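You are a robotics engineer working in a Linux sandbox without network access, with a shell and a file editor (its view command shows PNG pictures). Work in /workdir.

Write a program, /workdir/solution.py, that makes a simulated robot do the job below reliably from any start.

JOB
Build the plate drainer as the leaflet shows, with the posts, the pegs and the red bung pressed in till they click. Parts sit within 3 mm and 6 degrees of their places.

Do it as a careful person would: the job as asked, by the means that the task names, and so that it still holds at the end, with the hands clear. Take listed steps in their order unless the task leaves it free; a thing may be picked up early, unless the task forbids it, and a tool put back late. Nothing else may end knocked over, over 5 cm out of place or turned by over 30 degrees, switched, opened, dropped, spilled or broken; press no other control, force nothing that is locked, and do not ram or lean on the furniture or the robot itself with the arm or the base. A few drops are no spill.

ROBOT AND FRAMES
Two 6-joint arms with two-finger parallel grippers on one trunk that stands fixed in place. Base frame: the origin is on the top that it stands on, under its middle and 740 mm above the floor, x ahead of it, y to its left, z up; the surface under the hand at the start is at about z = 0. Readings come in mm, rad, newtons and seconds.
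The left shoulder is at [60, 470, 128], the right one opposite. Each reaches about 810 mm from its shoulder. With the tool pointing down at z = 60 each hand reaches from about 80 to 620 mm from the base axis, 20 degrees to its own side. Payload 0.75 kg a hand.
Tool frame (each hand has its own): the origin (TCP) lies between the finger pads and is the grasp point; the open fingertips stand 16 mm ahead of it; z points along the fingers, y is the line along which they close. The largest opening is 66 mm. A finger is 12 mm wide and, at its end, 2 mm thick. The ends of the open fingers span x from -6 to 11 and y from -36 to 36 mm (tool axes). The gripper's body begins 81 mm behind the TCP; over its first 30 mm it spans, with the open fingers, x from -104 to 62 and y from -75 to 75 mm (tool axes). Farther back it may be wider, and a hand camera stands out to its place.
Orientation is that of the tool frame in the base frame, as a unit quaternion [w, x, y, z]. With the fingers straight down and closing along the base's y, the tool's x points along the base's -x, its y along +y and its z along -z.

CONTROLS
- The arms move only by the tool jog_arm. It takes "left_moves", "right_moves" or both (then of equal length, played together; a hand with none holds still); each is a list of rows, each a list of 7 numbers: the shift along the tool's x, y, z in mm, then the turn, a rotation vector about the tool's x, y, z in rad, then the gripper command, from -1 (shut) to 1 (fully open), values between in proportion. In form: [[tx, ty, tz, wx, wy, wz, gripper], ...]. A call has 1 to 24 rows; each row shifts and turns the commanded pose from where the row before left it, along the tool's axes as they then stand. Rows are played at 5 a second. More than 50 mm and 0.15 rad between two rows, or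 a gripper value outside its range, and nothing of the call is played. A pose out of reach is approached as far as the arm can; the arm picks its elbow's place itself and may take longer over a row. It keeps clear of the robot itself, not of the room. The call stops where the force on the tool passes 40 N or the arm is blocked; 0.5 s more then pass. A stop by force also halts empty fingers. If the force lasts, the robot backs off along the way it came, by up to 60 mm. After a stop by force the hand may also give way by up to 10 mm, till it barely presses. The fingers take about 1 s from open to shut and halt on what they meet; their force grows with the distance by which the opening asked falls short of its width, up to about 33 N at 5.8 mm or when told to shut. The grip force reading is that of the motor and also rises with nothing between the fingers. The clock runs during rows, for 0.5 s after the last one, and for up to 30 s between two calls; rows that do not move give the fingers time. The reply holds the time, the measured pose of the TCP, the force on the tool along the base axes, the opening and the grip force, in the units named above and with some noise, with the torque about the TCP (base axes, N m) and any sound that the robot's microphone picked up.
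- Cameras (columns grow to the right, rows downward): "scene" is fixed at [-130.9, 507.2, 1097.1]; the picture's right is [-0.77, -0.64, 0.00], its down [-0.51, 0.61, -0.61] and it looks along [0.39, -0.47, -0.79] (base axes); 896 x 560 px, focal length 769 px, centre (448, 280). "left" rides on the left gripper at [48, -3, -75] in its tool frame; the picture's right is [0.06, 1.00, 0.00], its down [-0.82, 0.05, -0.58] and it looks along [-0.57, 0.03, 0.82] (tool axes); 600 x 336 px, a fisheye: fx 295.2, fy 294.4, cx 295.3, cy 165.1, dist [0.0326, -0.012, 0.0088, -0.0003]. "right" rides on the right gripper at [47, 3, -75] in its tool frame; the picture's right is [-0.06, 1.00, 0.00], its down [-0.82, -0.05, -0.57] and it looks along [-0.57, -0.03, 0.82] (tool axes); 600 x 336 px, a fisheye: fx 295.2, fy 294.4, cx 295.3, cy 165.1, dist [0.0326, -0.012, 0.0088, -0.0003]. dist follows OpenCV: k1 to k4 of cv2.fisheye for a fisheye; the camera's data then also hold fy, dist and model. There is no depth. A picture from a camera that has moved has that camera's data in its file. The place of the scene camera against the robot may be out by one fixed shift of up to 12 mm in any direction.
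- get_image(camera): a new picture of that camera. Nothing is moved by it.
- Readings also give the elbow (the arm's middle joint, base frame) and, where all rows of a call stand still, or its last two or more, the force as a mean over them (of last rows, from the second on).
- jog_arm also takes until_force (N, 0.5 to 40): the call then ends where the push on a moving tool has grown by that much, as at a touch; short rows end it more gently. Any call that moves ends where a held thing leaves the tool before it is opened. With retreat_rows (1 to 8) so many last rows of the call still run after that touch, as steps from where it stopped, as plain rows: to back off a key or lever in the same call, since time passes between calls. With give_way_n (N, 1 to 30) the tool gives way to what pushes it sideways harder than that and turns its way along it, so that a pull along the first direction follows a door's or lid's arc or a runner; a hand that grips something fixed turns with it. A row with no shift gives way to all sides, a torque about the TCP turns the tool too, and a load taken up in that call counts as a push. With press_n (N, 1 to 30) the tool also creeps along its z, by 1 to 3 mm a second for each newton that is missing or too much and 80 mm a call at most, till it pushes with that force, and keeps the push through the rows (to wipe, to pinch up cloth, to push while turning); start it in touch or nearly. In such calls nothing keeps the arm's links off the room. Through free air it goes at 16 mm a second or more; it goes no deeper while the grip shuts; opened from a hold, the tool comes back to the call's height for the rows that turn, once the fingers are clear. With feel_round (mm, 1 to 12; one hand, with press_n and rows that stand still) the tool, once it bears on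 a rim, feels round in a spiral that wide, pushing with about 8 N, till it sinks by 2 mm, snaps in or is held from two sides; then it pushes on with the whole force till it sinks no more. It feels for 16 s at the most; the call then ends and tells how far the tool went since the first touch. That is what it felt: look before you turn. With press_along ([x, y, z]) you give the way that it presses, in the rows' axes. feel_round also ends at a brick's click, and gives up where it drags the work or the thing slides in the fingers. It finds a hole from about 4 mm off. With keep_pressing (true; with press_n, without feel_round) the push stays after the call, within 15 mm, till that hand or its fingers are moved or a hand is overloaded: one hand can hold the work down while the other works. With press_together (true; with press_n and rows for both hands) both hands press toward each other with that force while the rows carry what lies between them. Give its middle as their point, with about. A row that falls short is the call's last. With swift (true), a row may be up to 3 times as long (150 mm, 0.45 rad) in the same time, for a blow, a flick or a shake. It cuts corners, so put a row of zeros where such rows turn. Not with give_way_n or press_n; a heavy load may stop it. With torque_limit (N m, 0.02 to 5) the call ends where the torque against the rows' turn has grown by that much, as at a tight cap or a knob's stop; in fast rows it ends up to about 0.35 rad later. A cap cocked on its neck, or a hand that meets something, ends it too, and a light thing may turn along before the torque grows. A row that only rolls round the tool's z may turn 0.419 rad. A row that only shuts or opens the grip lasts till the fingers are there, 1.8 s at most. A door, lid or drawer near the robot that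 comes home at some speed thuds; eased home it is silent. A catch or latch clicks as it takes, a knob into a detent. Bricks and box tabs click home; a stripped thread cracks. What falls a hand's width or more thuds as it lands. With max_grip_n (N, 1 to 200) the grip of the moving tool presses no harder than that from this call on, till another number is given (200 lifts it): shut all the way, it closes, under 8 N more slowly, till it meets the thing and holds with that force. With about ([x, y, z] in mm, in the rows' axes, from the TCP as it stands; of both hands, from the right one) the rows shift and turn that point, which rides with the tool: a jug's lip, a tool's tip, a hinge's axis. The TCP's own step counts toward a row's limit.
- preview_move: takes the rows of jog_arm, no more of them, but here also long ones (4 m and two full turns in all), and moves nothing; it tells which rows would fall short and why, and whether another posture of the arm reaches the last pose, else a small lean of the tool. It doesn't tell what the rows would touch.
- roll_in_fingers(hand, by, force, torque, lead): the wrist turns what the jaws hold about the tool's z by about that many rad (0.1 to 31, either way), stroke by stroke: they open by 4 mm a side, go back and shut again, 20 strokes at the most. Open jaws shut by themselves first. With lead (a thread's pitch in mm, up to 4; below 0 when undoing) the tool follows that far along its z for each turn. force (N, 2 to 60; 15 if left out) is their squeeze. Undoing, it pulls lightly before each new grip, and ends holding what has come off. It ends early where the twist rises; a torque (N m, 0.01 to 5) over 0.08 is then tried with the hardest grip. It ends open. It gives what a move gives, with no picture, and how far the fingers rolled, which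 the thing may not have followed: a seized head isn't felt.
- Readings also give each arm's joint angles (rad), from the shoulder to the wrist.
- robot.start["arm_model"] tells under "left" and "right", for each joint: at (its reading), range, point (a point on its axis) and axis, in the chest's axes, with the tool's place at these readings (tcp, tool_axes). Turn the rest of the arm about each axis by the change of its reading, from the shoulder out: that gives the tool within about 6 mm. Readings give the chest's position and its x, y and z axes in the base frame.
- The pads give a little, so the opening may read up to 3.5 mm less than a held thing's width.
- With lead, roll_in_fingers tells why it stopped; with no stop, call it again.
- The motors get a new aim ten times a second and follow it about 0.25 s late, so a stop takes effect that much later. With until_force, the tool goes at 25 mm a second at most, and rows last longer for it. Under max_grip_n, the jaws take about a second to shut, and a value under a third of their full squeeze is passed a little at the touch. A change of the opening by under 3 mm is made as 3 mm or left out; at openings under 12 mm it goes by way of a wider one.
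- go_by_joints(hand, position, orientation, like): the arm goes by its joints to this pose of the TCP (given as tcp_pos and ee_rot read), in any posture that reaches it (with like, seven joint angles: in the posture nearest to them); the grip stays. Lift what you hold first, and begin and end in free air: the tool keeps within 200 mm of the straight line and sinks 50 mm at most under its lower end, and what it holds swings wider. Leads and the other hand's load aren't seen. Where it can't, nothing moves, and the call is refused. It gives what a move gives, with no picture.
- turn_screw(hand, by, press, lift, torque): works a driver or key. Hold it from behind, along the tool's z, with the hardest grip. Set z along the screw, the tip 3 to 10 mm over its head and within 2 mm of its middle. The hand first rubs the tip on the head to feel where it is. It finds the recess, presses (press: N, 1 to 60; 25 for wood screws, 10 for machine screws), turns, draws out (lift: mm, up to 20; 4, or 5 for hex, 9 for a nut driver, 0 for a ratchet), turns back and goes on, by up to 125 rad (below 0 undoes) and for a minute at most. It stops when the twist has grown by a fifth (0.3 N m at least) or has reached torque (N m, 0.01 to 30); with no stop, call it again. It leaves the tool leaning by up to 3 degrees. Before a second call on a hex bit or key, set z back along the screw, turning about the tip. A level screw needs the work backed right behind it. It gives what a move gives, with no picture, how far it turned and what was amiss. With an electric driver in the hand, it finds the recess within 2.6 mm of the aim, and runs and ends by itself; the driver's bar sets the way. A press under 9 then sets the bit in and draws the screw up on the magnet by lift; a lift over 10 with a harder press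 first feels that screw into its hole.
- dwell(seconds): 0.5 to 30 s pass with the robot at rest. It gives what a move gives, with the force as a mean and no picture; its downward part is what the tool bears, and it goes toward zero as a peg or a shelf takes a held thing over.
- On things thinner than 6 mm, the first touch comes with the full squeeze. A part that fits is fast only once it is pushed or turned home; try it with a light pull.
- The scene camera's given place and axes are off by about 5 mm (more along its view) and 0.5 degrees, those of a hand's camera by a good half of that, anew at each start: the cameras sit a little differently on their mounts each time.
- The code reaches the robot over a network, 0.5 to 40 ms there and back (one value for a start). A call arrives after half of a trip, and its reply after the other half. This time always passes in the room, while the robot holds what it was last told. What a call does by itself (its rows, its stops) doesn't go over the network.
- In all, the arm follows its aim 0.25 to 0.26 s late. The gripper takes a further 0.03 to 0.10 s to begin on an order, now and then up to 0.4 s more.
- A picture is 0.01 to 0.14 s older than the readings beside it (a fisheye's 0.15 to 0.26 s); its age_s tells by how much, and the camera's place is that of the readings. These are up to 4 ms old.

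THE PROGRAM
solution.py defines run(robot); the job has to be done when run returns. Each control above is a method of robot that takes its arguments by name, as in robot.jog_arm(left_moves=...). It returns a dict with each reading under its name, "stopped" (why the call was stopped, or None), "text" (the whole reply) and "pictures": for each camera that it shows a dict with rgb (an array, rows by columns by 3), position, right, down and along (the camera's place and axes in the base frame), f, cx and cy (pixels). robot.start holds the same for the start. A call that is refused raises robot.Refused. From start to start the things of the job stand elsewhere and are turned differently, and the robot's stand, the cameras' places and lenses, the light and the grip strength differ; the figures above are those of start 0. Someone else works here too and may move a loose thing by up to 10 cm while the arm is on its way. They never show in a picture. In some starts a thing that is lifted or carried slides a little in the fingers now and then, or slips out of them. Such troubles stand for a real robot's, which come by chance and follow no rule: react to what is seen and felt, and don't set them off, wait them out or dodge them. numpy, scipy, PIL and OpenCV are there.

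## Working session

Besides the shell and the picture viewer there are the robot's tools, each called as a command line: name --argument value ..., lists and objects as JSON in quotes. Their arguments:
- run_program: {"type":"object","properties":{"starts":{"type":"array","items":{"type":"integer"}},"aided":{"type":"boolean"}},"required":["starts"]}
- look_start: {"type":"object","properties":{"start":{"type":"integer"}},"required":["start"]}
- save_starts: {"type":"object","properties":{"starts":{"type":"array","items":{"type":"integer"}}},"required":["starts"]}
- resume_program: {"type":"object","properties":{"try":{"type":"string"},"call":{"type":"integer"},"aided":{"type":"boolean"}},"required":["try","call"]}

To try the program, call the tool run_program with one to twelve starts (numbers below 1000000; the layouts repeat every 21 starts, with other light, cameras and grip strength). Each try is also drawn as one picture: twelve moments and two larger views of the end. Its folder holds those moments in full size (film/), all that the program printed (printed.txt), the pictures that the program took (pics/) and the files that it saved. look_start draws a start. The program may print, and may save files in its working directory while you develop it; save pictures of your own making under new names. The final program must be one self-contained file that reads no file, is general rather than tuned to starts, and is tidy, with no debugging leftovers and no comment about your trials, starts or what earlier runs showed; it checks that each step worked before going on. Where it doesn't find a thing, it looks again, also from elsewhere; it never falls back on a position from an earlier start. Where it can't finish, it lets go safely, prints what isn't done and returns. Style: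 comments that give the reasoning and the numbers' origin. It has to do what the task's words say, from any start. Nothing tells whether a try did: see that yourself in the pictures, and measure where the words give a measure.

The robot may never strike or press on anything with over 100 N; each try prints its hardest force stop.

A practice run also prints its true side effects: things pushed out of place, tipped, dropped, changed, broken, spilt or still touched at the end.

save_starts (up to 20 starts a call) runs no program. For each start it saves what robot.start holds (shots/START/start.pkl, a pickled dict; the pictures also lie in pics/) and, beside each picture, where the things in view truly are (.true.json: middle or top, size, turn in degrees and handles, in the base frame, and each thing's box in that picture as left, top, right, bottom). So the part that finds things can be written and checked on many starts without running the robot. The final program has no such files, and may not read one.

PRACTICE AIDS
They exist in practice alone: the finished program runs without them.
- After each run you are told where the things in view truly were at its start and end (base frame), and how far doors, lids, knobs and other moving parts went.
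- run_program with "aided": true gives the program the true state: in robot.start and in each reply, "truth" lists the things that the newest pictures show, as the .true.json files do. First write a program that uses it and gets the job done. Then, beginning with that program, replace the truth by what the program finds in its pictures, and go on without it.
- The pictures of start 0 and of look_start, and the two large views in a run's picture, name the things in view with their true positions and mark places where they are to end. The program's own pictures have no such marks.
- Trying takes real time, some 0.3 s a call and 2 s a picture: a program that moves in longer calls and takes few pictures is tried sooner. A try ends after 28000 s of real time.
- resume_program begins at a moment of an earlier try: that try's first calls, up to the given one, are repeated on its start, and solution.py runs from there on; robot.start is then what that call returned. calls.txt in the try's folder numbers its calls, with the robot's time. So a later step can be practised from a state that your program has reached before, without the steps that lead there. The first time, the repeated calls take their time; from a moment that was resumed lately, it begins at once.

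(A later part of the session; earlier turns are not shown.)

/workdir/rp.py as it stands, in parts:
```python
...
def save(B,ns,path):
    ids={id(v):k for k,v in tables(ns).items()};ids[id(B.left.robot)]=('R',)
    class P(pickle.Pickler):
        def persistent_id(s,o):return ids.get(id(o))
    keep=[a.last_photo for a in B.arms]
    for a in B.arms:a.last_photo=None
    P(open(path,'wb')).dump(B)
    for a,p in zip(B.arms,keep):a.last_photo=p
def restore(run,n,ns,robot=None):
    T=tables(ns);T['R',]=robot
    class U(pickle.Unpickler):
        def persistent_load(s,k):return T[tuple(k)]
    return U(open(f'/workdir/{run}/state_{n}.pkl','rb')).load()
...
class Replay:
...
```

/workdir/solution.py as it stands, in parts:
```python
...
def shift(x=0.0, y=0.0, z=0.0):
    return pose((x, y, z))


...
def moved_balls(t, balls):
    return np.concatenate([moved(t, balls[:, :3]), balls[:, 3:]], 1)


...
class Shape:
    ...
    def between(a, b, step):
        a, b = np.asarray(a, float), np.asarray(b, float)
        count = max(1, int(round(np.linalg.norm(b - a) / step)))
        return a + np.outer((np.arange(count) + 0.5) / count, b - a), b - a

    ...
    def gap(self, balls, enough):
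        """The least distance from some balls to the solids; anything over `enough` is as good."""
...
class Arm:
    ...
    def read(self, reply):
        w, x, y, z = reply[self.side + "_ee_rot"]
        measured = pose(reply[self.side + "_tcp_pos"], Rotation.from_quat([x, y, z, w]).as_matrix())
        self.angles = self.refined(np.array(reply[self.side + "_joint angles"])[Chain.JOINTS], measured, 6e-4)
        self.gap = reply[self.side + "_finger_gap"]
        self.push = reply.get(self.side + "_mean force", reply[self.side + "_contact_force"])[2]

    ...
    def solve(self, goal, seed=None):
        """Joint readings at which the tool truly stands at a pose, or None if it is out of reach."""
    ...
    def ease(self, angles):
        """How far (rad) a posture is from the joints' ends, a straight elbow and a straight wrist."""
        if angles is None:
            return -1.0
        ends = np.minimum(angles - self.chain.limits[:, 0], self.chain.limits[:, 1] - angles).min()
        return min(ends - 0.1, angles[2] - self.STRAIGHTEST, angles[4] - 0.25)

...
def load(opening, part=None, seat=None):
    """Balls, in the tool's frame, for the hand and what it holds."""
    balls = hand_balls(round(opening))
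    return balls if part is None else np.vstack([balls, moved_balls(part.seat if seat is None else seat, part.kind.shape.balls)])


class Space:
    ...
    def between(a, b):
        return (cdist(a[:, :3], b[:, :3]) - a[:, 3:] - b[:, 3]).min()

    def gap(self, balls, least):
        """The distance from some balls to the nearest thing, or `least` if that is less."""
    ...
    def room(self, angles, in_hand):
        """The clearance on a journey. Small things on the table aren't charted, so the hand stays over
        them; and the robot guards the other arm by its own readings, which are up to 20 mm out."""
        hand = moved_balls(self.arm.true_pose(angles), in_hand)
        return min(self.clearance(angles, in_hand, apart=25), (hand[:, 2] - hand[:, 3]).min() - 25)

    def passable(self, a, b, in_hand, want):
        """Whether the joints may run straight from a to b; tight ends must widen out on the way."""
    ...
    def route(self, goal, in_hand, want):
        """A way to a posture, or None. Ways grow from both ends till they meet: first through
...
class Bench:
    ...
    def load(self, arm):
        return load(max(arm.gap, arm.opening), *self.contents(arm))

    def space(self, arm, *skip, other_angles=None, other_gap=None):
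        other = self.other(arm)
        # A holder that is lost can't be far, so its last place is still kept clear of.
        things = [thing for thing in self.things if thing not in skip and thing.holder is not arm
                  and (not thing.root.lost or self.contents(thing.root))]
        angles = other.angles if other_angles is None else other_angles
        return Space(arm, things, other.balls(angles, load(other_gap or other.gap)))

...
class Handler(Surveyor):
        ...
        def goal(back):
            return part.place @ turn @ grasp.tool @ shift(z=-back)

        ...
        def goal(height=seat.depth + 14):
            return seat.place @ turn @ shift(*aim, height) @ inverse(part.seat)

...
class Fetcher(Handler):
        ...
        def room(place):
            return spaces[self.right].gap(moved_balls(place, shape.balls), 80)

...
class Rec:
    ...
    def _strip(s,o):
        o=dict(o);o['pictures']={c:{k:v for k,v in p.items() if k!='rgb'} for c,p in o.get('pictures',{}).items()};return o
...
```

```bash
cd /workdir; cat src/85_passing.py src/90_job.py
```

```text
# ---------------------------------------------------------------------------------------------
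# Fetching: getting a part into a hand that can fit it, if need be by way of the other hand.
# ---------------------------------------------------------------------------------------------

class Fetcher(Handler):
    def fetch(self, parts, seat):
        """Get the handiest of some like parts into a hold that is good for a seat. Returns it and its turn."""
        fittings = {arm: self.holds(arm, parts[0], seat.place, seat.depth + self.CLEAR, seat.kind.grasps)
                    for arm in self.arms}
        for _ in range(6):
            part = next((part for part in parts if part.holder in self.arms), None)
            if part is None:
                for lost in (part for part in parts if part.lost):
                    self.hunt(lost)
                choice = self.choose(parts, fittings)
                self.pick(*choice) if choice else self.shove(parts[0])
                continue
            turn = self.way_in(part, seat) if part.holder.grasp in seat.kind.grasps else None
            if turn is not None:
                return part, turn
            fittings[part.holder].pop(part.holder.grasp, None)
            self.pass_on(part, fittings)
        raise Trouble(f"the {seat.kind.name} can't be brought to its seat")

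    def choose(self, parts, fittings):
        """Which arm is to take which part, and how: straight to its seat if that can be done. None if no arm can."""
        def options(grasps_of):
            found = [(cost + fittings[arm].get(grasp, (0,))[0], arm, part, grasp, turn) for arm in self.arms for part in parts
                     for grasp, (cost, turn) in self.holds(arm, part, part.place, self.rise(part), grasps_of(arm, part)).items()]
            return [option[1:] for option in sorted(found, key=lambda option: option[0])]

        for option in options(lambda arm, _: fittings[arm]):
            return option
        kind, tried = parts[0].kind, []
        for grasps_of in (lambda *_: kind.grasps + kind.offers), (lambda _, part: self.rescues(part)):
            for arm, part, grasp, turn in options(grasps_of)[:16]:
                tried.append((arm, part, grasp, turn))
                if self.passage(arm, part, grasp, inverse(grasp.tool), fittings):
                    return tried[-1]
        return tried[0] if tried else None

    @staticmethod
    def rescues(part):
        """Holds on a part that lies any way up: from above, and as deep as the table allows."""
        grasps = []
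        for (point, way, width), turn in product(part.kind.pinches, part.kind.turns[:1 + (len(part.kind.turns) == 2)]):
            place = part.place @ turn
            point, way = moved(place, point), place[:3, :3] @ way
            for across, pitch in product((way, -way), (0, 20, -20, 34, -34, 48, -48)) if abs(way[2]) < 0.6 else ():
                ahead = unit(np.cross(across, Z))
                frame = inverse(part.place) @ pose(point, np.c_[ahead, across, np.cross(ahead, across)])
                dip = 4.75 * abs(np.sin(pitch * DEG)) + (width + 12) / 2 * abs(way[2])
                depth = min(8, (point[2] - dip) / np.cos(pitch * DEG) - 0.5)
                grasp = Grasp((0, 0, 0), depth, width, pitch=pitch, cost=2 * abs(way[2]) - depth / 4, frame=frame)
                # The nearer the hand comes to a part's top, the less it has to turn to stand it up.
                grasp.cost += 3 * part.kind.stands * (np.pi - tilt(grasp.tool))
                coming = np.vstack([moved_balls(grasp.tool @ shift(z=-back), load(grasp.opening)) for back in (0, 15, 30)])
                if depth > 0.8 and part.kind.shape.gap(coming, 2) > 1.5:
                    grasps.append(grasp)
        return grasps

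    @staticmethod
    def pushed(part, point, stroke):
        """Where a part comes to lie that a finger takes along at one point: the farther that point
        is from its middle, measured by the part's own spread, the more it turns."""
        shape, place, step = part.kind.shape, part.place, stroke / 8
        spread_squared = moved(place, shape.balls[:, :3])[:, :2].var(0).sum()
        for at in point + np.outer(range(8), step):
            lever = (at - moved(place, shape.middle)) * (1, 1, 0)
            place = shift(*at + step) @ spin(Z, cross(lever, step)[2] / (lever @ lever + spread_squared)) @ shift(*-at) @ place
        return place

    def shoves(self, part):
        """(arm, poise, stroke, place): ways to push a loose part with the shut fingers, the one that
        leaves it with most room and nearest to hand first."""
        shape, shut, back, found = part.kind.shape, load(0), inverse(part.place), []
        spaces = {arm: self.space(arm, part, other_angles=self.parking(self.other(arm))) for arm in self.arms}

        def room(place):
            return spaces[self.right].gap(moved_balls(place, shape.balls), 80)

        points = moved(part.place, shape.balls[:, :3])
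        for point, angle in product(np.random.default_rng(0).choice(points[points[:, 2] > 4], 30), np.arange(12) * 30 * DEG):
            way, low = rotation(Z * angle) @ X, point - min(10, point[2] - 3) * Z
            # Fingers that lean over the part, to draw it in from far off, have to start farther behind it.
            poises = [Grasp(low - behind * way, 0, 0, yaw, pitch, spare=0, frame=back)
                      for pitch, behind in ((0, 16), (22, 20), (36, 32)) for yaw in range(0, 360, 30)]
            poises = [poise for poise in poises if shape.gap(moved_balls(poise.tool, shut), 4) >= 4]
            for length in (25, 50) if poises else ():
                halfway, place = (self.pushed(part, point, share * length * way) for share in (0.5, 1))
                if min(room(halfway), room(place)) > min(room(part.place), 3) - 1:
                    far = min(abs(np.linalg.norm(moved(place, shape.middle) - arm.chain.points[0]) - HANDY) for arm in self.arms)
                    found.append((far / 2 - room(place), poises, (length + 10) * way, place))
        for (_, poises, stroke, place), arm in product(sorted(found, key=lambda push: push[0]), self.arms):
            for poise in poises:
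                tool = part.place @ poise.tool
                if all(spaces[arm].stretch(first, last, shut) for first, last in (
                        (tool, tool @ shift(z=-STANDOFF)), (tool, shift(*stroke) @ tool),
                        (shift(*stroke) @ tool, shift(*stroke) @ tool @ shift(z=-STANDOFF)))):
                    yield arm, poise, stroke, place
                    break

    def shove(self, part):
        """Push a part that no grasp can get at to where one can, or else more into the open."""
        options, grasps = [], part.kind.grasps + part.kind.offers + self.rescues(part)
        for option in islice(self.shoves(part), 0 if part.holder else 60):
            options.append(option)
            if any(self.holds(arm, part, option[3], self.CLEAR + 10, grasps) for arm in self.arms):
                options = [option]
                break
        if not options:
            raise Trouble(f"the {part.kind.name} is out of reach")
        arm, arm.grasp, stroke, place = options[0]
        self.park(self.other(arm))
        self.reach_for(arm, part, arm.grasp, IDENTITY)
        part.seat, part.lost = place, True
        arm.go(shift(*stroke) @ arm.place, speed=30)
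        arm.go(shift(*-8 * unit(stroke)) @ arm.place, speed=30)
        self.withdraw(arm)

    def passage(self, *hold):
        """A way to get a part from one hold into a fitting one, as a function that does it; or None."""
        return self.relay(*hold) or self.meeting(*hold)

    def pass_on(self, part, fittings):
        """Where there is no passage, the part is laid down in the open, to be taken anew."""
        giver = part.holder
        self.park(self.other(giver))
        passage = self.passage(giver, part, giver.grasp, part.seat, fittings)
        passage() if passage else self.lay_down(part)

    @staticmethod
    def handy_spots(*arms):
        """(cost, x, y) all over the table."""
        return sorted((sum((np.hypot(*(arm.chain.points[0, :2] - (x, y))) - HANDY) ** 2 for arm in arms), x, y)
                      for x, y in product(range(150, 520, 30), range(-420, 330, 30)))

    def lay_down(self, part):
        """Leave the held part in the open: as upright as the arm can if it stands, else as flat."""
        arm, shape, attitudes = part.holder, part.kind.shape, []
        self.park(self.other(arm))
        space, in_hand = self.space(arm), load(arm.grasp.opening, part)
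        for yaw, pitch, roll in product(range(-120, 121, 30), range(-30, 61, 15), (0, -30, 30)):
            tool = pose(axes=pointing(yaw, pitch, roll))
            balls, middle = moved_balls(tool, in_hand), moved(tool @ part.seat, shape.middle)
            tool = shift(-middle[0], -middle[1], 1 - (balls[:, 2] - balls[:, 3]).min()) @ tool
            height = moved(tool @ part.seat, shape.middle)[2]
            attitudes.append((height / 50 + part.kind.stands * tilt(tool @ part.seat) + abs(roll) / 200, tool))
        spots = sorted(self.handy_spots(arm)[:150], key=lambda spot: -space.gap(np.array([[*spot[1:], 20, 0]]), shape.radius + 40))
        for (_, tool), (_, x, y) in product(sorted(attitudes, key=lambda attitude: attitude[0]), spots[:12]):
            tool = shift(x, y) @ tool
            if (space.gap(moved_balls(tool, in_hand), FAR) >= FAR and space.stretch(tool, shift(z=30) @ tool, in_hand)
                    and space.stretch(tool, tool @ shift(z=-STANDOFF), load(arm.grasp.opening))):
                return self.set_down(part, tool @ part.seat)
        raise Trouble(f"there is no room to lay the {part.kind.name} down")

    def relay(self, giver, part, grasp, seat, fittings):
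        """A passage by a free place on the table, where the giver can stand the part and a fitting hold take it."""
        kind, space = part.kind, self.space(giver, part, other_angles=self.parking(self.other(giver)))
        yaws = np.arange(0, 2 * np.pi / len(kind.turns), 30 * DEG)
        places = [(far, taker, on_table(x, y, yaw)) for taker in self.arms if fittings[taker] and kind.stands
                  for far, x, y in self.handy_spots(giver, taker) for yaw in yaws]
        free = ((taker, place) for _, taker, place in sorted(places, key=lambda place: place[0])
                if space.gap(moved_balls(place, kind.shape.balls), 26) > 25)
        found = []
        for taker, place in islice(free, 60):
            for cost, turn in space.visits(place, kind, grasp, seat, self.CLEAR + 10, 1):
                easiest = sorted(fittings[taker], key=fittings[taker].get)[:6]
                for other, (more, _) in self.holds(taker, part, place, self.CLEAR + 10, easiest).items():
                    found.append((cost + more + fittings[taker][other][0], place @ turn))
            if len(found) > 12:
                break
        return partial(self.set_down, part, min(found, key=lambda option: option[0])[1]) if found else None

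    def hand_over(self, part, posture, grasp, turn):
        self.travel(part.holder, posture)
        self.pick(self.other(part.holder), part, grasp, turn)

    def meeting(self, giver, part, grasp, seat, fittings):
        """A passage through the air: the giver holds the part out, and the other hand takes it."""
        taker, pairs = self.other(giver), []
        held = load(grasp.width)
        leaving = np.vstack([moved_balls(shift(z=-back), load(grasp.opening)) for back in (0, 15, 40)])
        for other, turn in product(fittings[taker], part.kind.turns):
            tool = seat @ turn @ other.tool         # the taker's, in the giver's frame
            coming = np.vstack([moved_balls(tool @ shift(z=-back), load(other.opening)) for back in (0, 15, 40)])
            room = min(Space.between(held, coming), Space.between(leaving, moved_balls(tool, load(other.width))))
            if room > 9:
                pairs.append((fittings[taker][other][0] + 20 / min(room, 25), other, turn, tool))
        options = []
        for cost, other, turn, tool in sorted(pairs, key=lambda pair: pair[0])[:4]:
            # Both hands come from above, evenly to either side of the plumb line.
            down = unit(Z + tool[:3, 2])
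            upright = Rotation.align_vectors([-Z], [down])[0].as_matrix()
            for x, y, yaw in product((260, 340), (-50, 50), np.arange(12) * 30 * DEG):
                mine = on_table(x, y, yaw, 200) @ pose(axes=upright)
                postures = giver.posture(mine), taker.posture(mine @ tool)
                if giver.ease(postures[0]) > 0.05 and taker.ease(postures[1]) > 0.05:
                    options.append((cost + sum(map(strain, postures)), mine, other, turn, tool))
        space = self.space(giver, part, other_angles=self.parking(taker))
        for _, mine, other, turn, tool in sorted(options, key=lambda option: option[0])[:12]:
            going = space.stretch(mine, mine @ shift(z=-STANDOFF), load(grasp.opening))
            if going and space.clearance(going[0], load(grasp.width, part, seat)) > FAR:
                theirs = self.space(taker, part, other_angles=going[0], other_gap=grasp.width)
                if theirs.stretch(mine @ tool, mine @ tool @ shift(z=-STANDOFF), load(other.opening)):
                    return partial(self.hand_over, part, going[0], other, turn)
        return None


# ---------------------------------------------------------------------------------------------
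# The job.
# ---------------------------------------------------------------------------------------------

class Builder(Fetcher):
    def __init__(self, robot):
        super().__init__(robot)
        self.fitted = []

    def seats(self, base):
        """The leaflet's steps, in order."""
        yield Seat(BUNG, base, shift(*DRAIN, 9), 7)
        for x in HOOP_XS:
            yield Seat(HOOP, base, shift(x, 0, 8), 24)
        for socket in PEG_SOCKETS:
            yield Seat(PEG, base, shift(*socket, 8), 18)
        yield Seat(CADDY, base, shift(*FENCE, 8), 14)
        yield Seat(DIVIDER, self.all(CADDY)[0], shift(z=4) @ spin(Z, 90 * DEG), 80.7, 77)
        for corner in CORNERS:
            yield Seat(POST, base, shift(*corner, 10), 18)
        for y in (84, -84):
            yield Seat(LONG_RAIL, base, shift(0, y, 98), 22)
        for x in (-134, 134):
            yield Seat(SHORT_RAIL, base, shift(x, 0, 108) @ spin(Z, 90 * DEG), 12)

    def at_hand(self, seat):
        """The parts to choose from for a seat. A holder that is lost and needed is looked for first."""
        parts = [part for part in self.all(seat.kind) if part not in self.fitted]
        # A part that was begun with, and is in a hand or astray, is dealt with before any other.
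        parts = [part for part in parts if part.taken] or parts
        for thing in [seat.holder.root] + [part.root for part in parts if part.root is not part]:
            if thing.lost:
                self.hunt(thing)
        return parts

    def secure(self, part, seat, clicked):
        """Make sure that a part is home. A click tells so; else it has to show there, within 2 mm."""
        for presses_left in (2, 1, 0):
            if clicked:
                return
            aside, above, lean = self.inspect(part, seat)
            if aside > 2.5 or above > seat.depth - 2 or not (part.kind.presses and presses_left):
                break
            clicked = self.press_home(part)
        if max(aside, above) > 2.2 or lean > 5 * DEG:
            raise Trouble(f"the {part.kind.name} does not sit right")

    def recover(self):
        """After any trouble: see what the hands still hold, and draw empty ones back from what they are close to."""
        for arm in self.arms:
            with suppress(Trouble):
                for part in self.contents(arm):
                    self.check_grip(part)
            with suppress(Trouble):
                hand = moved_balls(arm.place, self.load(arm))
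                if not self.contents(arm) and arm.grasp and min(self.space(arm).gap(hand, FAR), *hand[:, 2]) < FAR / 2:
                    self.withdraw(arm)

    def install(self, seat):
        for tries_left in range(7, -1, -1):
            try:
                part, turn = self.fetch(self.at_hand(seat), seat)
                self.secure(part, seat, self.fit(part, seat, turn))
                part.fast = bool(part.kind.presses)
                return self.fitted.append(part)
            except Trouble as trouble:
                print(f"Fitting a {seat.kind.name}: {trouble}.")
                self.recover()
                if not tries_left or isinstance(trouble, Missing):
                    raise

    def build(self):
        for seat in self.seats(self.survey()):
            self.install(seat)

    def finish(self):
        """Let go of whatever is still held, and take both hands away."""
        for arm in self.arms:
            with suppress(Trouble):
                for part in self.contents(arm):
                    self.lay_down(part)
            with suppress(Trouble):
                self.park(arm)

    def left_over(self):
        counts = {kind.name: count - sum(part.kind is kind for part in self.fitted) for kind, count in KIT.items()}
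        return ", ".join(f"{name} ({count})" for name, count in counts.items() if count)


def run(robot):
    builder = Builder(robot)
    try:
        builder.build()
    except Trouble as trouble:
        print(f"Not done, since {trouble}. Still to be fitted: {builder.left_over()}.")
    builder.finish()
```

```bash
cd /workdir; cat src/55_arm.py
```

```text
# ---------------------------------------------------------------------------------------------
# An arm: its kinematics, the errors of these, and moves that allow for the joints' friction.
# ---------------------------------------------------------------------------------------------

class Trouble(Exception):
    """A step did not work out; the caller may try it another way."""


class Missing(Trouble):
    """A thing was looked for everywhere in vain."""


class Chain:
    """The arm as robot.start describes it: six revolute joints."""

    JOINTS = [0, 1, 3, 4, 5, 6]     # the third entry of the readings is no joint

    def __init__(self, start, side):
        model, chest = start["arm_model"][side], pose(start["chest position"])
        self.home, self.limits = np.array(model["at"])[self.JOINTS], np.array(model["range"])[self.JOINTS]
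        self.axes = unit(np.array(model["axis"])[self.JOINTS])
        self.points = moved(chest, np.array(model["point"])[self.JOINTS])
        self.tool = chest @ pose(model["tcp"], Rotation.from_matrix(np.transpose(model["tool_axes"])).as_matrix())
        self.twists = np.zeros((6, 4, 4))
        self.twists[:, :3, :3], self.twists[:, :3, 3] = cross(np.eye(3), self.axes[:, None]), cross(self.points, self.axes)
        self.squares = self.twists @ self.twists

    def forward(self, angles):
        """The tool's pose, and each joint's axis and a point on it, by Rodrigues' formula."""
        turn = (angles - self.home)[:, None, None]
        links = IDENTITY + np.sin(turn) * self.twists + (1 - np.cos(turn)) * self.squares
        for i in range(1, 6):
            links[i] = links[i - 1] @ links[i]
        turned = links[:, :3, :3]
        return links[5] @ self.tool, dots(turned, self.axes[:, None]), dots(turned, self.points[:, None]) + links[:, :3, 3]

    def slopes(self, angles):
        """The tool's pose and its Jacobian."""
        tool, axes, points = self.forward(angles)
        return tool, jacobian(tool, axes, points)


def jacobian(tool, axes, points):
    """How each joint shifts and turns the tool, in base axes."""
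    return np.concatenate([cross(axes, tool[:3, 3] - points), axes], 1).T


def pose_error(goal, now):
    return np.concatenate([goal[:3, 3] - now[:3, 3], cv2.Rodrigues(goal[:3, :3] @ now[:3, :3].T)[0].ravel()])


def blend(a, b, share):
    error = pose_error(b, a) * share
    return pose(a[:3, 3] + error[:3], rotation(error[3:]) @ a[:3, :3])


class HandPhoto(Photo):
    def __init__(self, picture, arm):
        super().__init__(picture)
        self.arm = arm
        self.take_at(arm.angles.copy(), arm.gap)

    def take_at(self, angles, gap):
        self.angles = angles
        self.cover([moved(inverse(self.arm.mount), (body + gap / 2 * Y) * (1, side, 1))
                    for body in FINGER_BODIES for side in (1, -1)])

    @property
    def camera(self):
        return self.arm.true_pose(self.angles) @ self.arm.mount


class Arm:
    # What the readings don't know, as standard deviations: where the arm's foot stands, the
    # joints' zeros, the gripper's seat on the wrist, and the sag of shoulder, elbow and wrist.
    ERRORS = np.r_[[5] * 3, [0.6 * DEG] * 3, np.array([3, 3, 3, 4, 4, 4]) * DEG, [0.7] * 3, [0.4 * DEG] * 3,
                   [0.5 * DEG] * 3]
    # How far a joint's command must lead it before it moves (rad), from small reversing steps.
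    SLACK = np.array([1.8, 11.5, 5.5, 1.6, 2.5, 1.8]) * 1e-3
    # With a straighter elbow, friction alone reads as 40 N and stops the move.
    STRAIGHTEST = 0.5
    # Torque (N mm) for each rad that a joint lags, from pressing on the table.
    STIFFNESS = np.array([260, 260, 260, 40, 40, 40]) * 1e3
    # Rows of balls along the upper arm's outer half and along the forearm, as shares of their ends.
    LINKS = np.vstack([np.linspace((0.5, 0.5, 0, 0), (0, 1, 0, 0), 4), np.linspace((0, 0, 1, 0), (0, 0, 0, 1), 8)])

    def __init__(self, robot, side):
        self.robot, self.side, self.chain = robot, side, Chain(robot.start, side)
        self.errors = np.zeros(len(self.ERRORS))
        self.opening, self.clicked, self.grasp, self.last_photo, self.wood = OPEN, False, None, None, None
        self.read(robot.start)
        self.command, self.way = self.angles.copy(), np.zeros(6)
        self.given_mount = self.mount = inverse(self.chain.tool) @ camera_pose(robot.start["pictures"][side])

    def refined(self, angles, measured, rounding):
        """Joint angles that square rounded ones with the tool's measured pose."""
        tool, slopes = self.chain.slopes(angles)
        weighed = slopes.T / np.array([0.12] * 3 + [1e-3] * 3) ** 2
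        return angles + np.linalg.solve(weighed @ slopes + np.eye(6) / rounding ** 2, weighed @ pose_error(measured, tool))

    def read(self, reply):
        w, x, y, z = reply[self.side + "_ee_rot"]
        measured = pose(reply[self.side + "_tcp_pos"], Rotation.from_quat([x, y, z, w]).as_matrix())
        self.angles = self.refined(np.array(reply[self.side + "_joint angles"])[Chain.JOINTS], measured, 6e-4)
        self.gap = reply[self.side + "_finger_gap"]
        self.push = reply.get(self.side + "_mean force", reply[self.side + "_contact_force"])[2]

    def true_frames(self, angles, errors):
        """As Chain.forward, with the errors allowed for."""
        tool, axes, points = self.chain.forward(angles)
        # Sag grows with how far the hand stands out from a joint, here in units of 400 mm.
        out = tool[:3, 3] - 100 * tool[:3, 2] - points
        levers = (out[:, 0] * axes[:, 1] - out[:, 1] * axes[:, 0]) / 400
        bent = angles + errors[6:12]
        bent[[1, 2, 4]] += errors[18:] * levers[[1, 2, 4]]
        tool, axes, points = self.chain.forward(bent)
        foot = nudge(errors[:6])
        foot[:3, 3] += self.chain.points[0] - foot[:3, :3] @ self.chain.points[0]
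        return foot @ tool @ nudge(errors[12:18]), axes @ foot[:3, :3].T, moved(foot, points)

    def true_pose(self, angles):
        return self.true_frames(angles, self.errors)[0]

    def error_slopes(self, angles):
        """How each error nudges the tool, in the tool's frame."""
        back, steps = inverse(self.true_pose(angles)), self.errors + 1e-4 * np.eye(len(self.errors))
        return np.transpose([pose_error(back @ self.true_frames(angles, errors)[0], IDENTITY) for errors in steps]) / 1e-4

    @property
    def place(self):
        return self.true_pose(self.angles)

    def balls(self, angles, in_hand):
        """Balls that fill the arm's links, followed by those given in the tool's frame."""
        tool, axes, points = self.true_frames(angles, self.errors)
        shoulder, elbow, wrist = points[[1, 2, 4]]
        # The upper arm is an L, 300 mm up and 60 mm ahead, with the elbow's motor in its corner.
        corner = shoulder + rotation(-axes[1] * np.arctan(60 / 300)) @ (elbow - shoulder) * 0.98
        links = self.LINKS @ [[*shoulder, 30], [*corner, 50], [*elbow, 46], [*wrist, 32]]
        return np.concatenate([links, moved_balls(tool, in_hand)])

    def posture(self, goal):
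        """Joint angles for a tool pose, elbow up and wrist unflipped, by the nominal geometry."""
        shoulder, elbow, wrist = self.chain.points[[1, 2, 4]]
        upper, fore = np.linalg.norm(elbow - shoulder), np.linalg.norm(wrist - elbow)
        out = goal[:3, 3] - goal[:3, 2] * np.linalg.norm(self.chain.tool[:3, 3] - wrist) - shoulder
        far = np.linalg.norm(out)
        if not 150 < far < upper + fore - 2:
            return None

        def arm_angles(v):
            d = np.linalg.norm(v)
            rise = np.arcsin(v[2] / d) + np.arccos((upper ** 2 + d ** 2 - fore ** 2) / (2 * upper * d))
            bend = np.arccos((d ** 2 - upper ** 2 - fore ** 2) / (2 * upper * fore))
            return np.array([np.arctan2(v[1], v[0]) * self.chain.axes[0, 2], -rise, bend])

        angles = self.chain.home.copy()
        angles[:3] += arm_angles(out) - arm_angles(wrist - shoulder)
        angles[3:5] = 0, self.chain.home[4]
        _, axes, points = self.chain.forward(angles)
        forearm = unit(points[4] - points[2])
        under = np.cross(axes[4], forearm)
        level = self.chain.home[4] - np.arccos(unit(wrist - elbow) @ self.chain.tool[:3, 2])
        angles[3] = np.arctan2(np.cross(under, goal[:3, 2]) @ axes[3], under @ goal[:3, 2])
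        angles[4] = level + np.arccos(np.clip(forearm @ goal[:3, 2], -1, 1))
        tool, axes, _ = self.chain.forward(angles)
        angles[5] = wrap(angles[5] + np.arctan2(np.cross(tool[:3, 0], goal[:3, 0]) @ axes[5], tool[:3, 0] @ goal[:3, 0]))
        return angles

    def solve(self, goal, seed=None):
        """Joint readings at which the tool truly stands at a pose, or None if it is out of reach."""
        angles = self.posture(goal) if seed is None else seed.copy()
        if angles is None:
            return None
        for _ in range(12):
            frames = self.true_frames(angles, self.errors)
            error = pose_error(goal, frames[0])
            if abs(error[:3]).max() < 0.1 and abs(error[3:]).max() < 5e-4:
                return angles
            step = np.linalg.solve(jacobian(*frames) + 1e-9 * np.eye(6), error)
            angles += step / max(1, abs(step).max() / 0.4)
        return None

    def ease(self, angles):
        """How far (rad) a posture is from the joints' ends, a straight elbow and a straight wrist."""
        if angles is None:
            return -1.0
        ends = np.minimum(angles - self.chain.limits[:, 0], self.chain.limits[:, 1] - angles).min()
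        return min(ends - 0.1, angles[2] - self.STRAIGHTEST, angles[4] - 0.25)

    def play(self, commands, **options):
        """Send joint commands as rows of jog_arm, one row each."""
        grip = float(np.clip(2 * self.opening / OPEN - 1, -1, 1))
        for first in range(0, len(commands), 24):
            rows, here = [], self.chain.forward(self.command)[0]
            for command in commands[first:first + 24]:
                there = self.chain.forward(command)[0]
                rows.append([*six_of(inverse(here) @ there).tolist(), grip])
                here, self.command = there, command.copy()
            reply = self.robot.jog_arm(**{self.side + "_moves": rows}, **options)
            self.read(reply)
            self.clicked |= "snap" in reply["text"]
            # A row that falls short also ends the call, and the rows after it would start from the wrong place.
            if reply["stopped"] or "out of reach" in reply["text"] or abs(self.angles - self.command).max() > 0.2:
                self.command, self.way = self.angles.copy(), np.zeros(6)
                raise Trouble(f"the {self.side} arm {reply['stopped'] or 'fell short of its way'}")

    def rows_between(self, first, last, speed):
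        """Even steps of the joints that jog_arm accepts: 50 mm and 0.15 rad a row, five a second."""
        count = 1
        while True:
            steps = np.linspace(first, last, count + 1)
            poses = [self.chain.forward(step)[0] for step in steps]
            moves = np.array([pose_error(b, a) for a, b in zip(poses, poses[1:])])
            excess = max(np.linalg.norm(moves[:, :3], axis=1).max() / min(48, speed / 5 + 15),
                         np.linalg.norm(moves[:, 3:], axis=1).max() / 0.145, abs(steps[1] - first).max() / 0.2)
            if excess <= 1:
                return list(steps[1:])
            count = max(count + 1, int(count * excess))

    def lag(self, angles, way):
        """How far the commands lead the joints, which came to a posture going up (1) or down (-1)."""
        tool, _, points = self.chain.forward(angles)
        # The shoulder's friction and sag grow with how far out it holds the hand.
        lever = np.hypot(*(tool[:2, 3] - 100 * tool[:2, 2] - points[1, :2])) / 400
        lag = way * self.SLACK
        lag[1] = (lag[1] - 0.018) * lever + 0.012
        return lag

    def follow(self, path, speed=200.0):
        """Run through joint postures. Each command leads by the slack in the way its joint goes."""
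        before, commands = self.angles.copy(), []
        here, command, way = self.angles.copy(), self.command.copy(), np.zeros(6)
        for posture in path:
            going = abs(posture - here) > 6e-4
            way[going], here[going] = np.sign(posture - here)[going], posture[going]
            goal = np.where(going, posture + self.lag(posture, way), command)
            rows = self.rows_between(command, goal, speed)
            # The motors lag by a good row, so a long run rests for one lest it cut the next corner.
            commands += rows + [goal] * (len(rows) > 1)
            command = goal
        self.play(commands + [command] * (len(rows) == 1))
        # Rows are only steps, so the true command is unknown: infer it from where the joints rest.
        slid = (way != 0) & (abs(self.angles - before) > 1.5e-3)
        self.way[slid] = way[slid]
        in_band = np.clip(self.command, *(self.angles + self.lag(self.angles, np.full(6, w)) for w in (-1, 1)))
        inferred = np.where(slid, self.angles + self.lag(self.angles, self.way), in_band)
        # Stick and slip scatter the joints by about 4 mrad, and that much is not to be learnt from.
        self.command = inferred + np.clip(0.4 * (self.command - inferred), -0.003, 0.003)

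    def line(self, goals, speed=200.0, start=None):
        """The postures along straight lines through tool poses, a row's time apart."""
        angles = self.angles if start is None else start
        here, path = self.true_pose(angles), []
        for goal in goals:
            error = pose_error(goal, here)
            count = int(np.ceil(max(np.linalg.norm(error[:3]) / (speed / 5), np.linalg.norm(error[3:]) / 0.12, 0.1)))
            for i in range(count):
                angles = self.solve(blend(here, goal, (i + 1) / count), angles)
                if self.ease(angles) < -0.09:
                    raise Trouble(f"a way is out of the {self.side} arm's reach")
                path.append(angles)
            here = goal
        return path

    def go(self, *goals, speed=200.0):
        self.follow(self.line(goals, speed), speed)

    def creep(self, goal, points):
        """A small step to a pose that puts the given points of the tool's frame first, tilt last."""
        place, slopes = self.place, self.chain.slopes(self.angles + self.errors[6:12])[1]
        weights, levers = np.array([3.0, 3.0, 1.2]), moved(place, points) - place[:3, 3]
        rows = [weights[:, None] * (slopes[:3] + np.cross(slopes[3:].T, lever).T) for lever in levers]
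        rows = np.vstack(rows + [80 * slopes[3:]])
        wanted = np.r_[(weights * (moved(goal, points) - moved(place, points))).ravel(), 80 * pose_error(goal, place)[3:]]
        damping = np.full(6, 20.0)
        step = np.linalg.solve(rows.T @ rows + np.diag(damping ** 2), rows.T @ wanted)
        # The shoulder jumps by some 8 mrad when it turns back, so it is not asked for less.
        if step[1] * self.way[1] < 0 and abs(step[1]) < 0.008:
            damping[1] = 1e5
            step = np.linalg.solve(rows.T @ rows + np.diag(damping ** 2), rows.T @ wanted)
        self.follow([self.angles + step], 50)

    def prime(self, goal):
        """Have the shoulder turn back now, if a pose needs that, and not in the middle of fine work."""
        angles = self.solve(goal, self.angles)
        if angles is not None and (angles - self.angles)[1] * self.way[1] <= 0:
            self.follow([self.angles + np.sign(angles - self.angles) * (0, 0.005, 0, 0, 0, 0)], 50)

    def bear_down(self, reference, more):
        """Push down harder by so many newtons, with the tool kept over a reference pose.

        Merely aiming deeper would swing the tool forward, since the wrist follows its command
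        while shoulder and elbow lag. So each joint is led by the torque that it has to add.
        """
        slopes, astray = self.chain.slopes(self.angles)[1], pose_error(reference, self.place) * (1, 1, 0, 1, 1, 1)
        command = self.command + 0.5 * np.linalg.solve(slopes, astray) - more * slopes[2] / self.STIFFNESS
        self.play(self.rows_between(self.command, command, 40) + [command] * 2)

    def open_to(self, opening, **options):
        self.opening = opening
        self.play([self.command] * 2, **options)

    def photograph(self):
        picture = self.robot.get_image(camera=self.side)["pictures"][self.side]
        # A resting arm creeps toward its command, so the picture's own pose is the newest reading.
        self.angles = self.refined(self.angles, camera_pose(picture) @ inverse(self.given_mount), 3e-3)
        photo = HandPhoto(picture, self)
        if self.wood is None:
            # An arm's first picture is mostly table, and nearly all the rest is bluer than that.
            tints = photo.tints[photo.clear > 0]
            blueness = np.percentile(tints[:, 0], 25)
            self.wood = blueness, np.median(tints[abs(tints[:, 0] - blueness) < 0.05, 1])
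        self.last_photo = photo
        return photo

    def imagine(self, angles, gap):
        """A stand-in for the picture that another posture would give."""
        photo = copy.copy(self.last_photo)
        photo.take_at(angles, gap)
        return photo

    def find_fingers(self):
        """The camera sits some millimetres off its given place: measure that on the fingertips."""
        view = View(Photo(self.robot.start["pictures"][self.side]), finger_outline(self.gap), inverse(self.mount))
        fit = match([view], spread(2.5, 0.4))[0]
        if fit.support > 0.6:
            self.mount = inverse(fit.place)


def camera_pose(picture):
    axes = np.transpose([picture["right"], picture["down"], picture["along"]])
    return pose(picture["position"], Rotation.from_matrix(axes).as_matrix())
```

```bash
cd /workdir; cat > t36.py <<'EOF'
import sys,os,rp,numpy as np
run=os.path.abspath('runs/025_start104');ns={'__name__':'sol'};exec(open(run+'/solution.py').read(),ns)
Bn=ns['Bench'];tr=Bn.travel
def travel(B,arm,goal):
    try:return tr(B,arm,goal)
    except ns['Trouble'] as e:
        L=B.load(arm);sp=B.space(arm)
        print('TRAVEL FAIL',arm.side,goal,arm.ease(goal),None if goal is None else sp.room(goal,L),sp.room(arm.angles,L),arm.angles,flush=True)
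        import traceback;traceback.print_stack(limit=4)
        raise rp.Done
Bn.travel=travel
os.makedirs('/tmp/rp36',exist_ok=True);os.chdir('/tmp/rp36')
ns['Rec'].__getattr__=lambda s,n:(lambda **k:(lambda o:(s.log.append((n,k,s._strip(o))),o)[1])(getattr(s._r,n)(**k)))
ns['snap']=lambda *a:None
try:ns['run'](rp.Replay(run))
except rp.Done:pass
EOF
python3 t36.py 2>&1 | tail -30; grep -n -i 'stopped' runs/025_start106/trace.txt | head; cat runs/025_start104/printed.txt | tail -20
```

```text
TRAVEL FAIL left [1.03 0.99 0.51 0.01 1.38 0.04] 0.006849367025590136 5.534066986996766 -0.40394077632022984 [ 1.39 -0.15  2.35 -0.21  0.98  2.15]
  File "<string>", line 2591, in install
  File "<string>", line 2691, in g
  File "<string>", line 2227, in fit
  File "/workdir/t36.py", line 9, in travel
    import traceback;traceback.print_stack(limit=4)
real 44 rss 169 cpu 48
785:    674 right stopped in row 2 (right hand): the force on the tool passed its limit at 47 N (the readings are from after the stop); the commanded pose is now the measured one
786:!  reach_for the right arm stopped in row 2 (right hand): the force on the tool passed its limit at 47 N (the readings are from after the stop); the commanded pose is now the measured one
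787:!  pick the right arm stopped in row 2 (right hand): the force on the tool passed its limit at 47 N (the readings are from after the stop); the commanded pose is now the measured one
Fitting a bung: the left arm finds no free way.
Fitting a bung: the left arm finds no free way.
Fitting a bung: the left arm finds no free way.
Fitting a bung: the left arm finds no free way.
Fitting a bung: the left arm finds no free way.
Fitting a bung: the left arm finds no free way.
Fitting a bung: the left arm finds no free way.
Fitting a bung: the left arm finds no free way.
Not done, since the left arm finds no free way. Still to be fitted: bung (1), hoop (6), peg (2), caddy (1), divider (1), post (4), long rail (2), short rail (2).
real 398 rss 171 cpu 42
```

```bash
cd /workdir; cat > t36.py <<'EOF'
import sys,os,rp,numpy as np
run=os.path.abspath('runs/025_start104');ns={'__name__':'sol'};exec(open(run+'/solution.py').read(),ns)
Bn=ns['Bench'];tr=Bn.travel
def travel(B,arm,goal):
    try:return tr(B,arm,goal)
    except ns['Trouble'] as e:
        rp.save(B,ns,run+'/state_999.pkl');np.save(run+'/goal.npy',goal)
        raise rp.Done
Bn.travel=travel
os.makedirs('/tmp/rp36',exist_ok=True);os.chdir('/tmp/rp36')
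ns['Rec'].__getattr__=lambda s,n:(lambda **k:(lambda o:(s.log.append((n,k,s._strip(o))),o)[1])(getattr(s._r,n)(**k)))
ns['snap']=lambda *a:None
try:ns['run'](rp.Replay(run))
except rp.Done:pass
EOF
python3 t36.py 2>&1 | tail -3
cat > t37.py <<'EOF'
import sys,os
os.makedirs('/tmp/t30',exist_ok=True)
import rp
ns={'__name__':'sol'};exec(open('/workdir/solution.py').read(),ns);globals().update({k:v for k,v in ns.items() if not k.startswith('__')})
os.chdir('/tmp/t30')
B=rp.restore('runs/025_start104',999,ns);goal=np.load('/workdir/runs/025_start104/goal.npy');arm=B.left
sp=B.space(arm);L=B.load(arm)
def why(q):
    balls=arm.balls(q,L);n=len(L)
    print(q,'ease',round(arm.ease(q),3),'room',round(sp.room(q,L),1),{k.name:round(k.shape.gap(moved_balls(b,balls),50)-k.berth,1) for k,b in sp.solids if k.shape.gap(moved_balls(b,balls),50)<50},'own',round(sp.between(balls[:-n][:-3],balls[-n:])+20,1),'other',round(sp.between(balls,sp.other_arm),1),'low',round((balls[-n:,2]-balls[-n:,3]).min(),1))
why(arm.angles);why(goal)
for r in (50,110,170):
    v=arm.solve(shift(z=r)@arm.place,arm.angles);why(v);print(sp.passable(arm.angles,v,L,16))
for lean in (.15,.35):
    v=goal-np.array([0,lean,0,0,0,0]);why(v);print(sp.passable(goal,v,L,16))
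print(sp.route(goal,L,16),sp.route(goal,L,8))
EOF
python3 t37.py; sed -n 765,800p runs/025_start106/trace.txt | cut -c1-220
```

```text
real 41 rss 171 cpu 45
[ 1.39 -0.15  2.35 -0.21  0.98  2.15] ease 0.654 room -0.4 {} own 76.1 other 504.1 low 24.6
[1.03 0.99 0.51 0.01 1.38 0.04] ease 0.007 room 5.5 {'base': np.float64(16.1), 'hoop': np.float64(33.7)} own 76.9 other 212.4 low 30.5
[ 1.39 -0.25  2.26 -0.19  1.17  2.11] ease 0.75 room 49.5 {} own 76.2 other 490.2 low 74.5
True
[ 1.39 -0.32  2.11 -0.18  1.39  2.06] ease 0.714 room 60.0 {} own 76.3 other 476.7 low 134.6
True
[ 1.39 -0.35  1.93 -0.18  1.59  2.02] ease 0.512 room 60.0 {} own 76.4 other 468.3 low 194.5
True
[1.03 0.84 0.51 0.01 1.38 0.04] ease 0.007 room 60.0 {} own 76.9 other 183.2 low 125.0
True
[1.03 0.64 0.51 0.01 1.38 0.04] ease 0.007 room 60.0 {} own 76.9 other 209.4 low 250.6
True
[array([1.03, 0.99, 0.51, 0.01, 1.38, 0.04])] [array([1.03, 0.99, 0.51, 0.01, 1.38, 0.04])]
    658 [ 0.1  0.1  0.1  0.  -0.  -0.1] F [-3.6 -2.9 -1.7] gap 11.8 lag [  3 -15  -7  -3   2   2] 
< lower [0.77 0.27 0.17]
> press right 12 -0.5281032277012467 #659 t=893.5 cpu=131
> shows_in long rail long rail 4  #659 t=893.5 cpu=131
   [659] l base n=279 s=0.58 [ 0.3  0.1 -0.1] [0.  0.1 0. ] 
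   [660] r base n=306 s=0.55 [-0.2  0.4  0.1] [-0.1 -0.   0. ] 
   [659] l long rail n=104 s=0.78 [ 0.3 -0.2 -0.2] [-0.  -0.3 -0. ] 
   [660] r long rail n=94 s=0.73 [0.2 0.1 0.2] [ 0.  -0.3  0. ] 
< shows_in True
< fit False
> inspect long rail long rail #663 t=897.0 cpu=132
   [663] l base n=277 s=0.63 [ 0.6 -0.  -0.2] [ 0.   0.1 -0.1] 
   [664] r base n=505 s=0.58 [-0.2 -0.2  0.3] [-0.   0.  -0.1] 
   [663] l long rail n=134 s=0.81 [ 0.3 -0.4  0. ] [ 0.2 -0.1  0. ] 
   [664] r long rail n=104 s=0.76 [ 0.1 -0.5  0.2] [ 0.3 -0.   0.1] 
< inspect (np.float64(0.5166331608433645), np.float64(0.2279305926478643), np.float64(0.0034931336554813817))
> install long rail #665 t=897.0 cpu=132
> pick right long rail grasp[51]  #665 t=897.0 cpu=134
> reach_for right long rail grasp[51]  #666 t=901.6 cpu=134
   [668] r long rail n=185 s=0.68 [ 0.5 -0.7 -0.1] [-0.  -0.2  0.2] 
    674 right stopped in row 2 (right hand): the force on the tool passed its limit at 47 N (the readings are from after the stop); the commanded pose is now the measured one
!  reach_for the right arm stopped in row 2 (right hand): the force on the tool passed its limit at 47 N (the readings are from after the stop); the commanded pose is now the measured one
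!  pick the right arm stopped in row 2 (right hand): the force on the tool passed its limit at 47 N (the readings are from after the stop); the commanded pose is now the measured one
> recover #675 t=912.1 cpu=134
> pick right long rail grasp[51]  #677 t=914.8 cpu=135
> reach_for right long rail grasp[51]  #677 t=914.8 cpu=135
   [679] r long rail n=176 s=0.69 [ 0.6  0.8 -0. ] [ 0.  -0.1 -0.2] 
< reach_for [-0.4  -0.27 -0.66 -0.01 -0.    0.  ]
> set_down long rail  #686 t=925.2 cpu=136
   [688] r long rail n=159 s=0.48 [ 1.8  0.4 -0.3] [-0.5 -0.4  0.3] 
> pick right long rail grasp[0]  #697 t=941.3 cpu=138
> reach_for right long rail grasp[0]  #697 t=941.3 cpu=138
   [699] r long rail n=122 s=0.67 [-0.9 -1.3  0.1] [-0.   0.  -0.5] 
< reach_for [ 0.02  0.15 -0.55 -0.    0.   -0.  ]
> fit long rail long rail  #706 t=954.7 cpu=138
> watch long rail  #707 t=957.2 cpu=138
```

```bash
cd /workdir; diff runs/025_start104/solution.py solution.py && echo same; cat > t36.py <<'EOF'
import sys,os,rp,numpy as np
run=os.path.abspath('runs/025_start104');ns={'__name__':'sol'};exec(open(run+'/solution.py').read(),ns)
Bn=ns['Bench'];tr=Bn.travel
def travel(B,arm,goal):
    try:return tr(B,arm,goal)
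    except ns['Trouble'] as e:
        print(e)
        import traceback;traceback.print_exc()
        L=B.load(arm);sp=B.space(arm)
        print(sp.passable(arm.angles,goal,L,16),sp.route(goal,L,16))
        raise rp.Done
Bn.travel=travel
os.makedirs('/tmp/rp36',exist_ok=True);os.chdir('/tmp/rp36')
ns['Rec'].__getattr__=lambda s,n:(lambda **k:(lambda o:(s.log.append((n,k,s._strip(o))),o)[1])(getattr(s._r,n)(**k)))
ns['snap']=lambda *a:None
try:ns['run'](rp.Replay(run))
except rp.Done:pass
EOF
python3 t36.py 2>&1 | tail -30; grep -n '^!\|^>' runs/025_start104/trace.txt | head -30 | cut -c1-200
```

```text
same
Traceback (most recent call last):
  File "/workdir/t36.py", line 5, in travel
    try:return tr(B,arm,goal)
               ~~^^^^^^^^^^^^
  File "<string>", line 1609, in travel
  File "<string>", line 1212, in follow
  File "<string>", line 2672, in _play2
  File "<string>", line 1176, in play
sol.Trouble: the left arm fell short of its way
the left arm fell short of its way
True [array([1.03, 0.99, 0.51, 0.01, 1.38, 0.04])]
real 34 rss 169 cpu 37
1:> find base  #23 t=27.8 cpu=1
18:> rummage leaflet   #23 t=27.8 cpu=5
28:> rummage leaflet   #23 t=27.8 cpu=13
35:> find stand  #23 t=27.8 cpu=20
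43:> find block  #23 t=27.8 cpu=22
48:> find caddy  #23 t=27.8 cpu=25
51:> find bung  #23 t=27.8 cpu=31
54:> find long rail  #23 t=27.8 cpu=31
60:> find long rail  #23 t=27.8 cpu=32
65:> find short rail  #23 t=27.8 cpu=33
73:> find short rail  #23 t=27.8 cpu=35
81:> calibrate base #23 t=27.8 cpu=36
90:> confirm stand #40 t=80.4 cpu=38
93:> confirm block #43 t=84.6 cpu=38
96:> confirm caddy #46 t=88.1 cpu=38
99:> confirm bung #48 t=90.6 cpu=38
103:> confirm long rail #53 t=99.3 cpu=38
106:> confirm long rail #56 t=104.4 cpu=39
109:> confirm short rail #58 t=106.2 cpu=39
113:> confirm short rail #63 t=114.9 cpu=39
116:> install bung #65 t=116.4 cpu=39
117:> pick left bung grasp[1]  #65 t=116.4 cpu=39
118:> reach_for left bung grasp[1]  #65 t=116.4 cpu=39
121:> fit bung bung  #74 t=127.5 cpu=40
122:!  fit the left arm finds no free way
123:> recover #74 t=127.5 cpu=40
124:> fit bung bung  #75 t=128.5 cpu=40
125:!  fit the left arm finds no free way
126:> recover #75 t=128.5 cpu=40
127:> fit bung bung  #76 t=129.8 cpu=40
```

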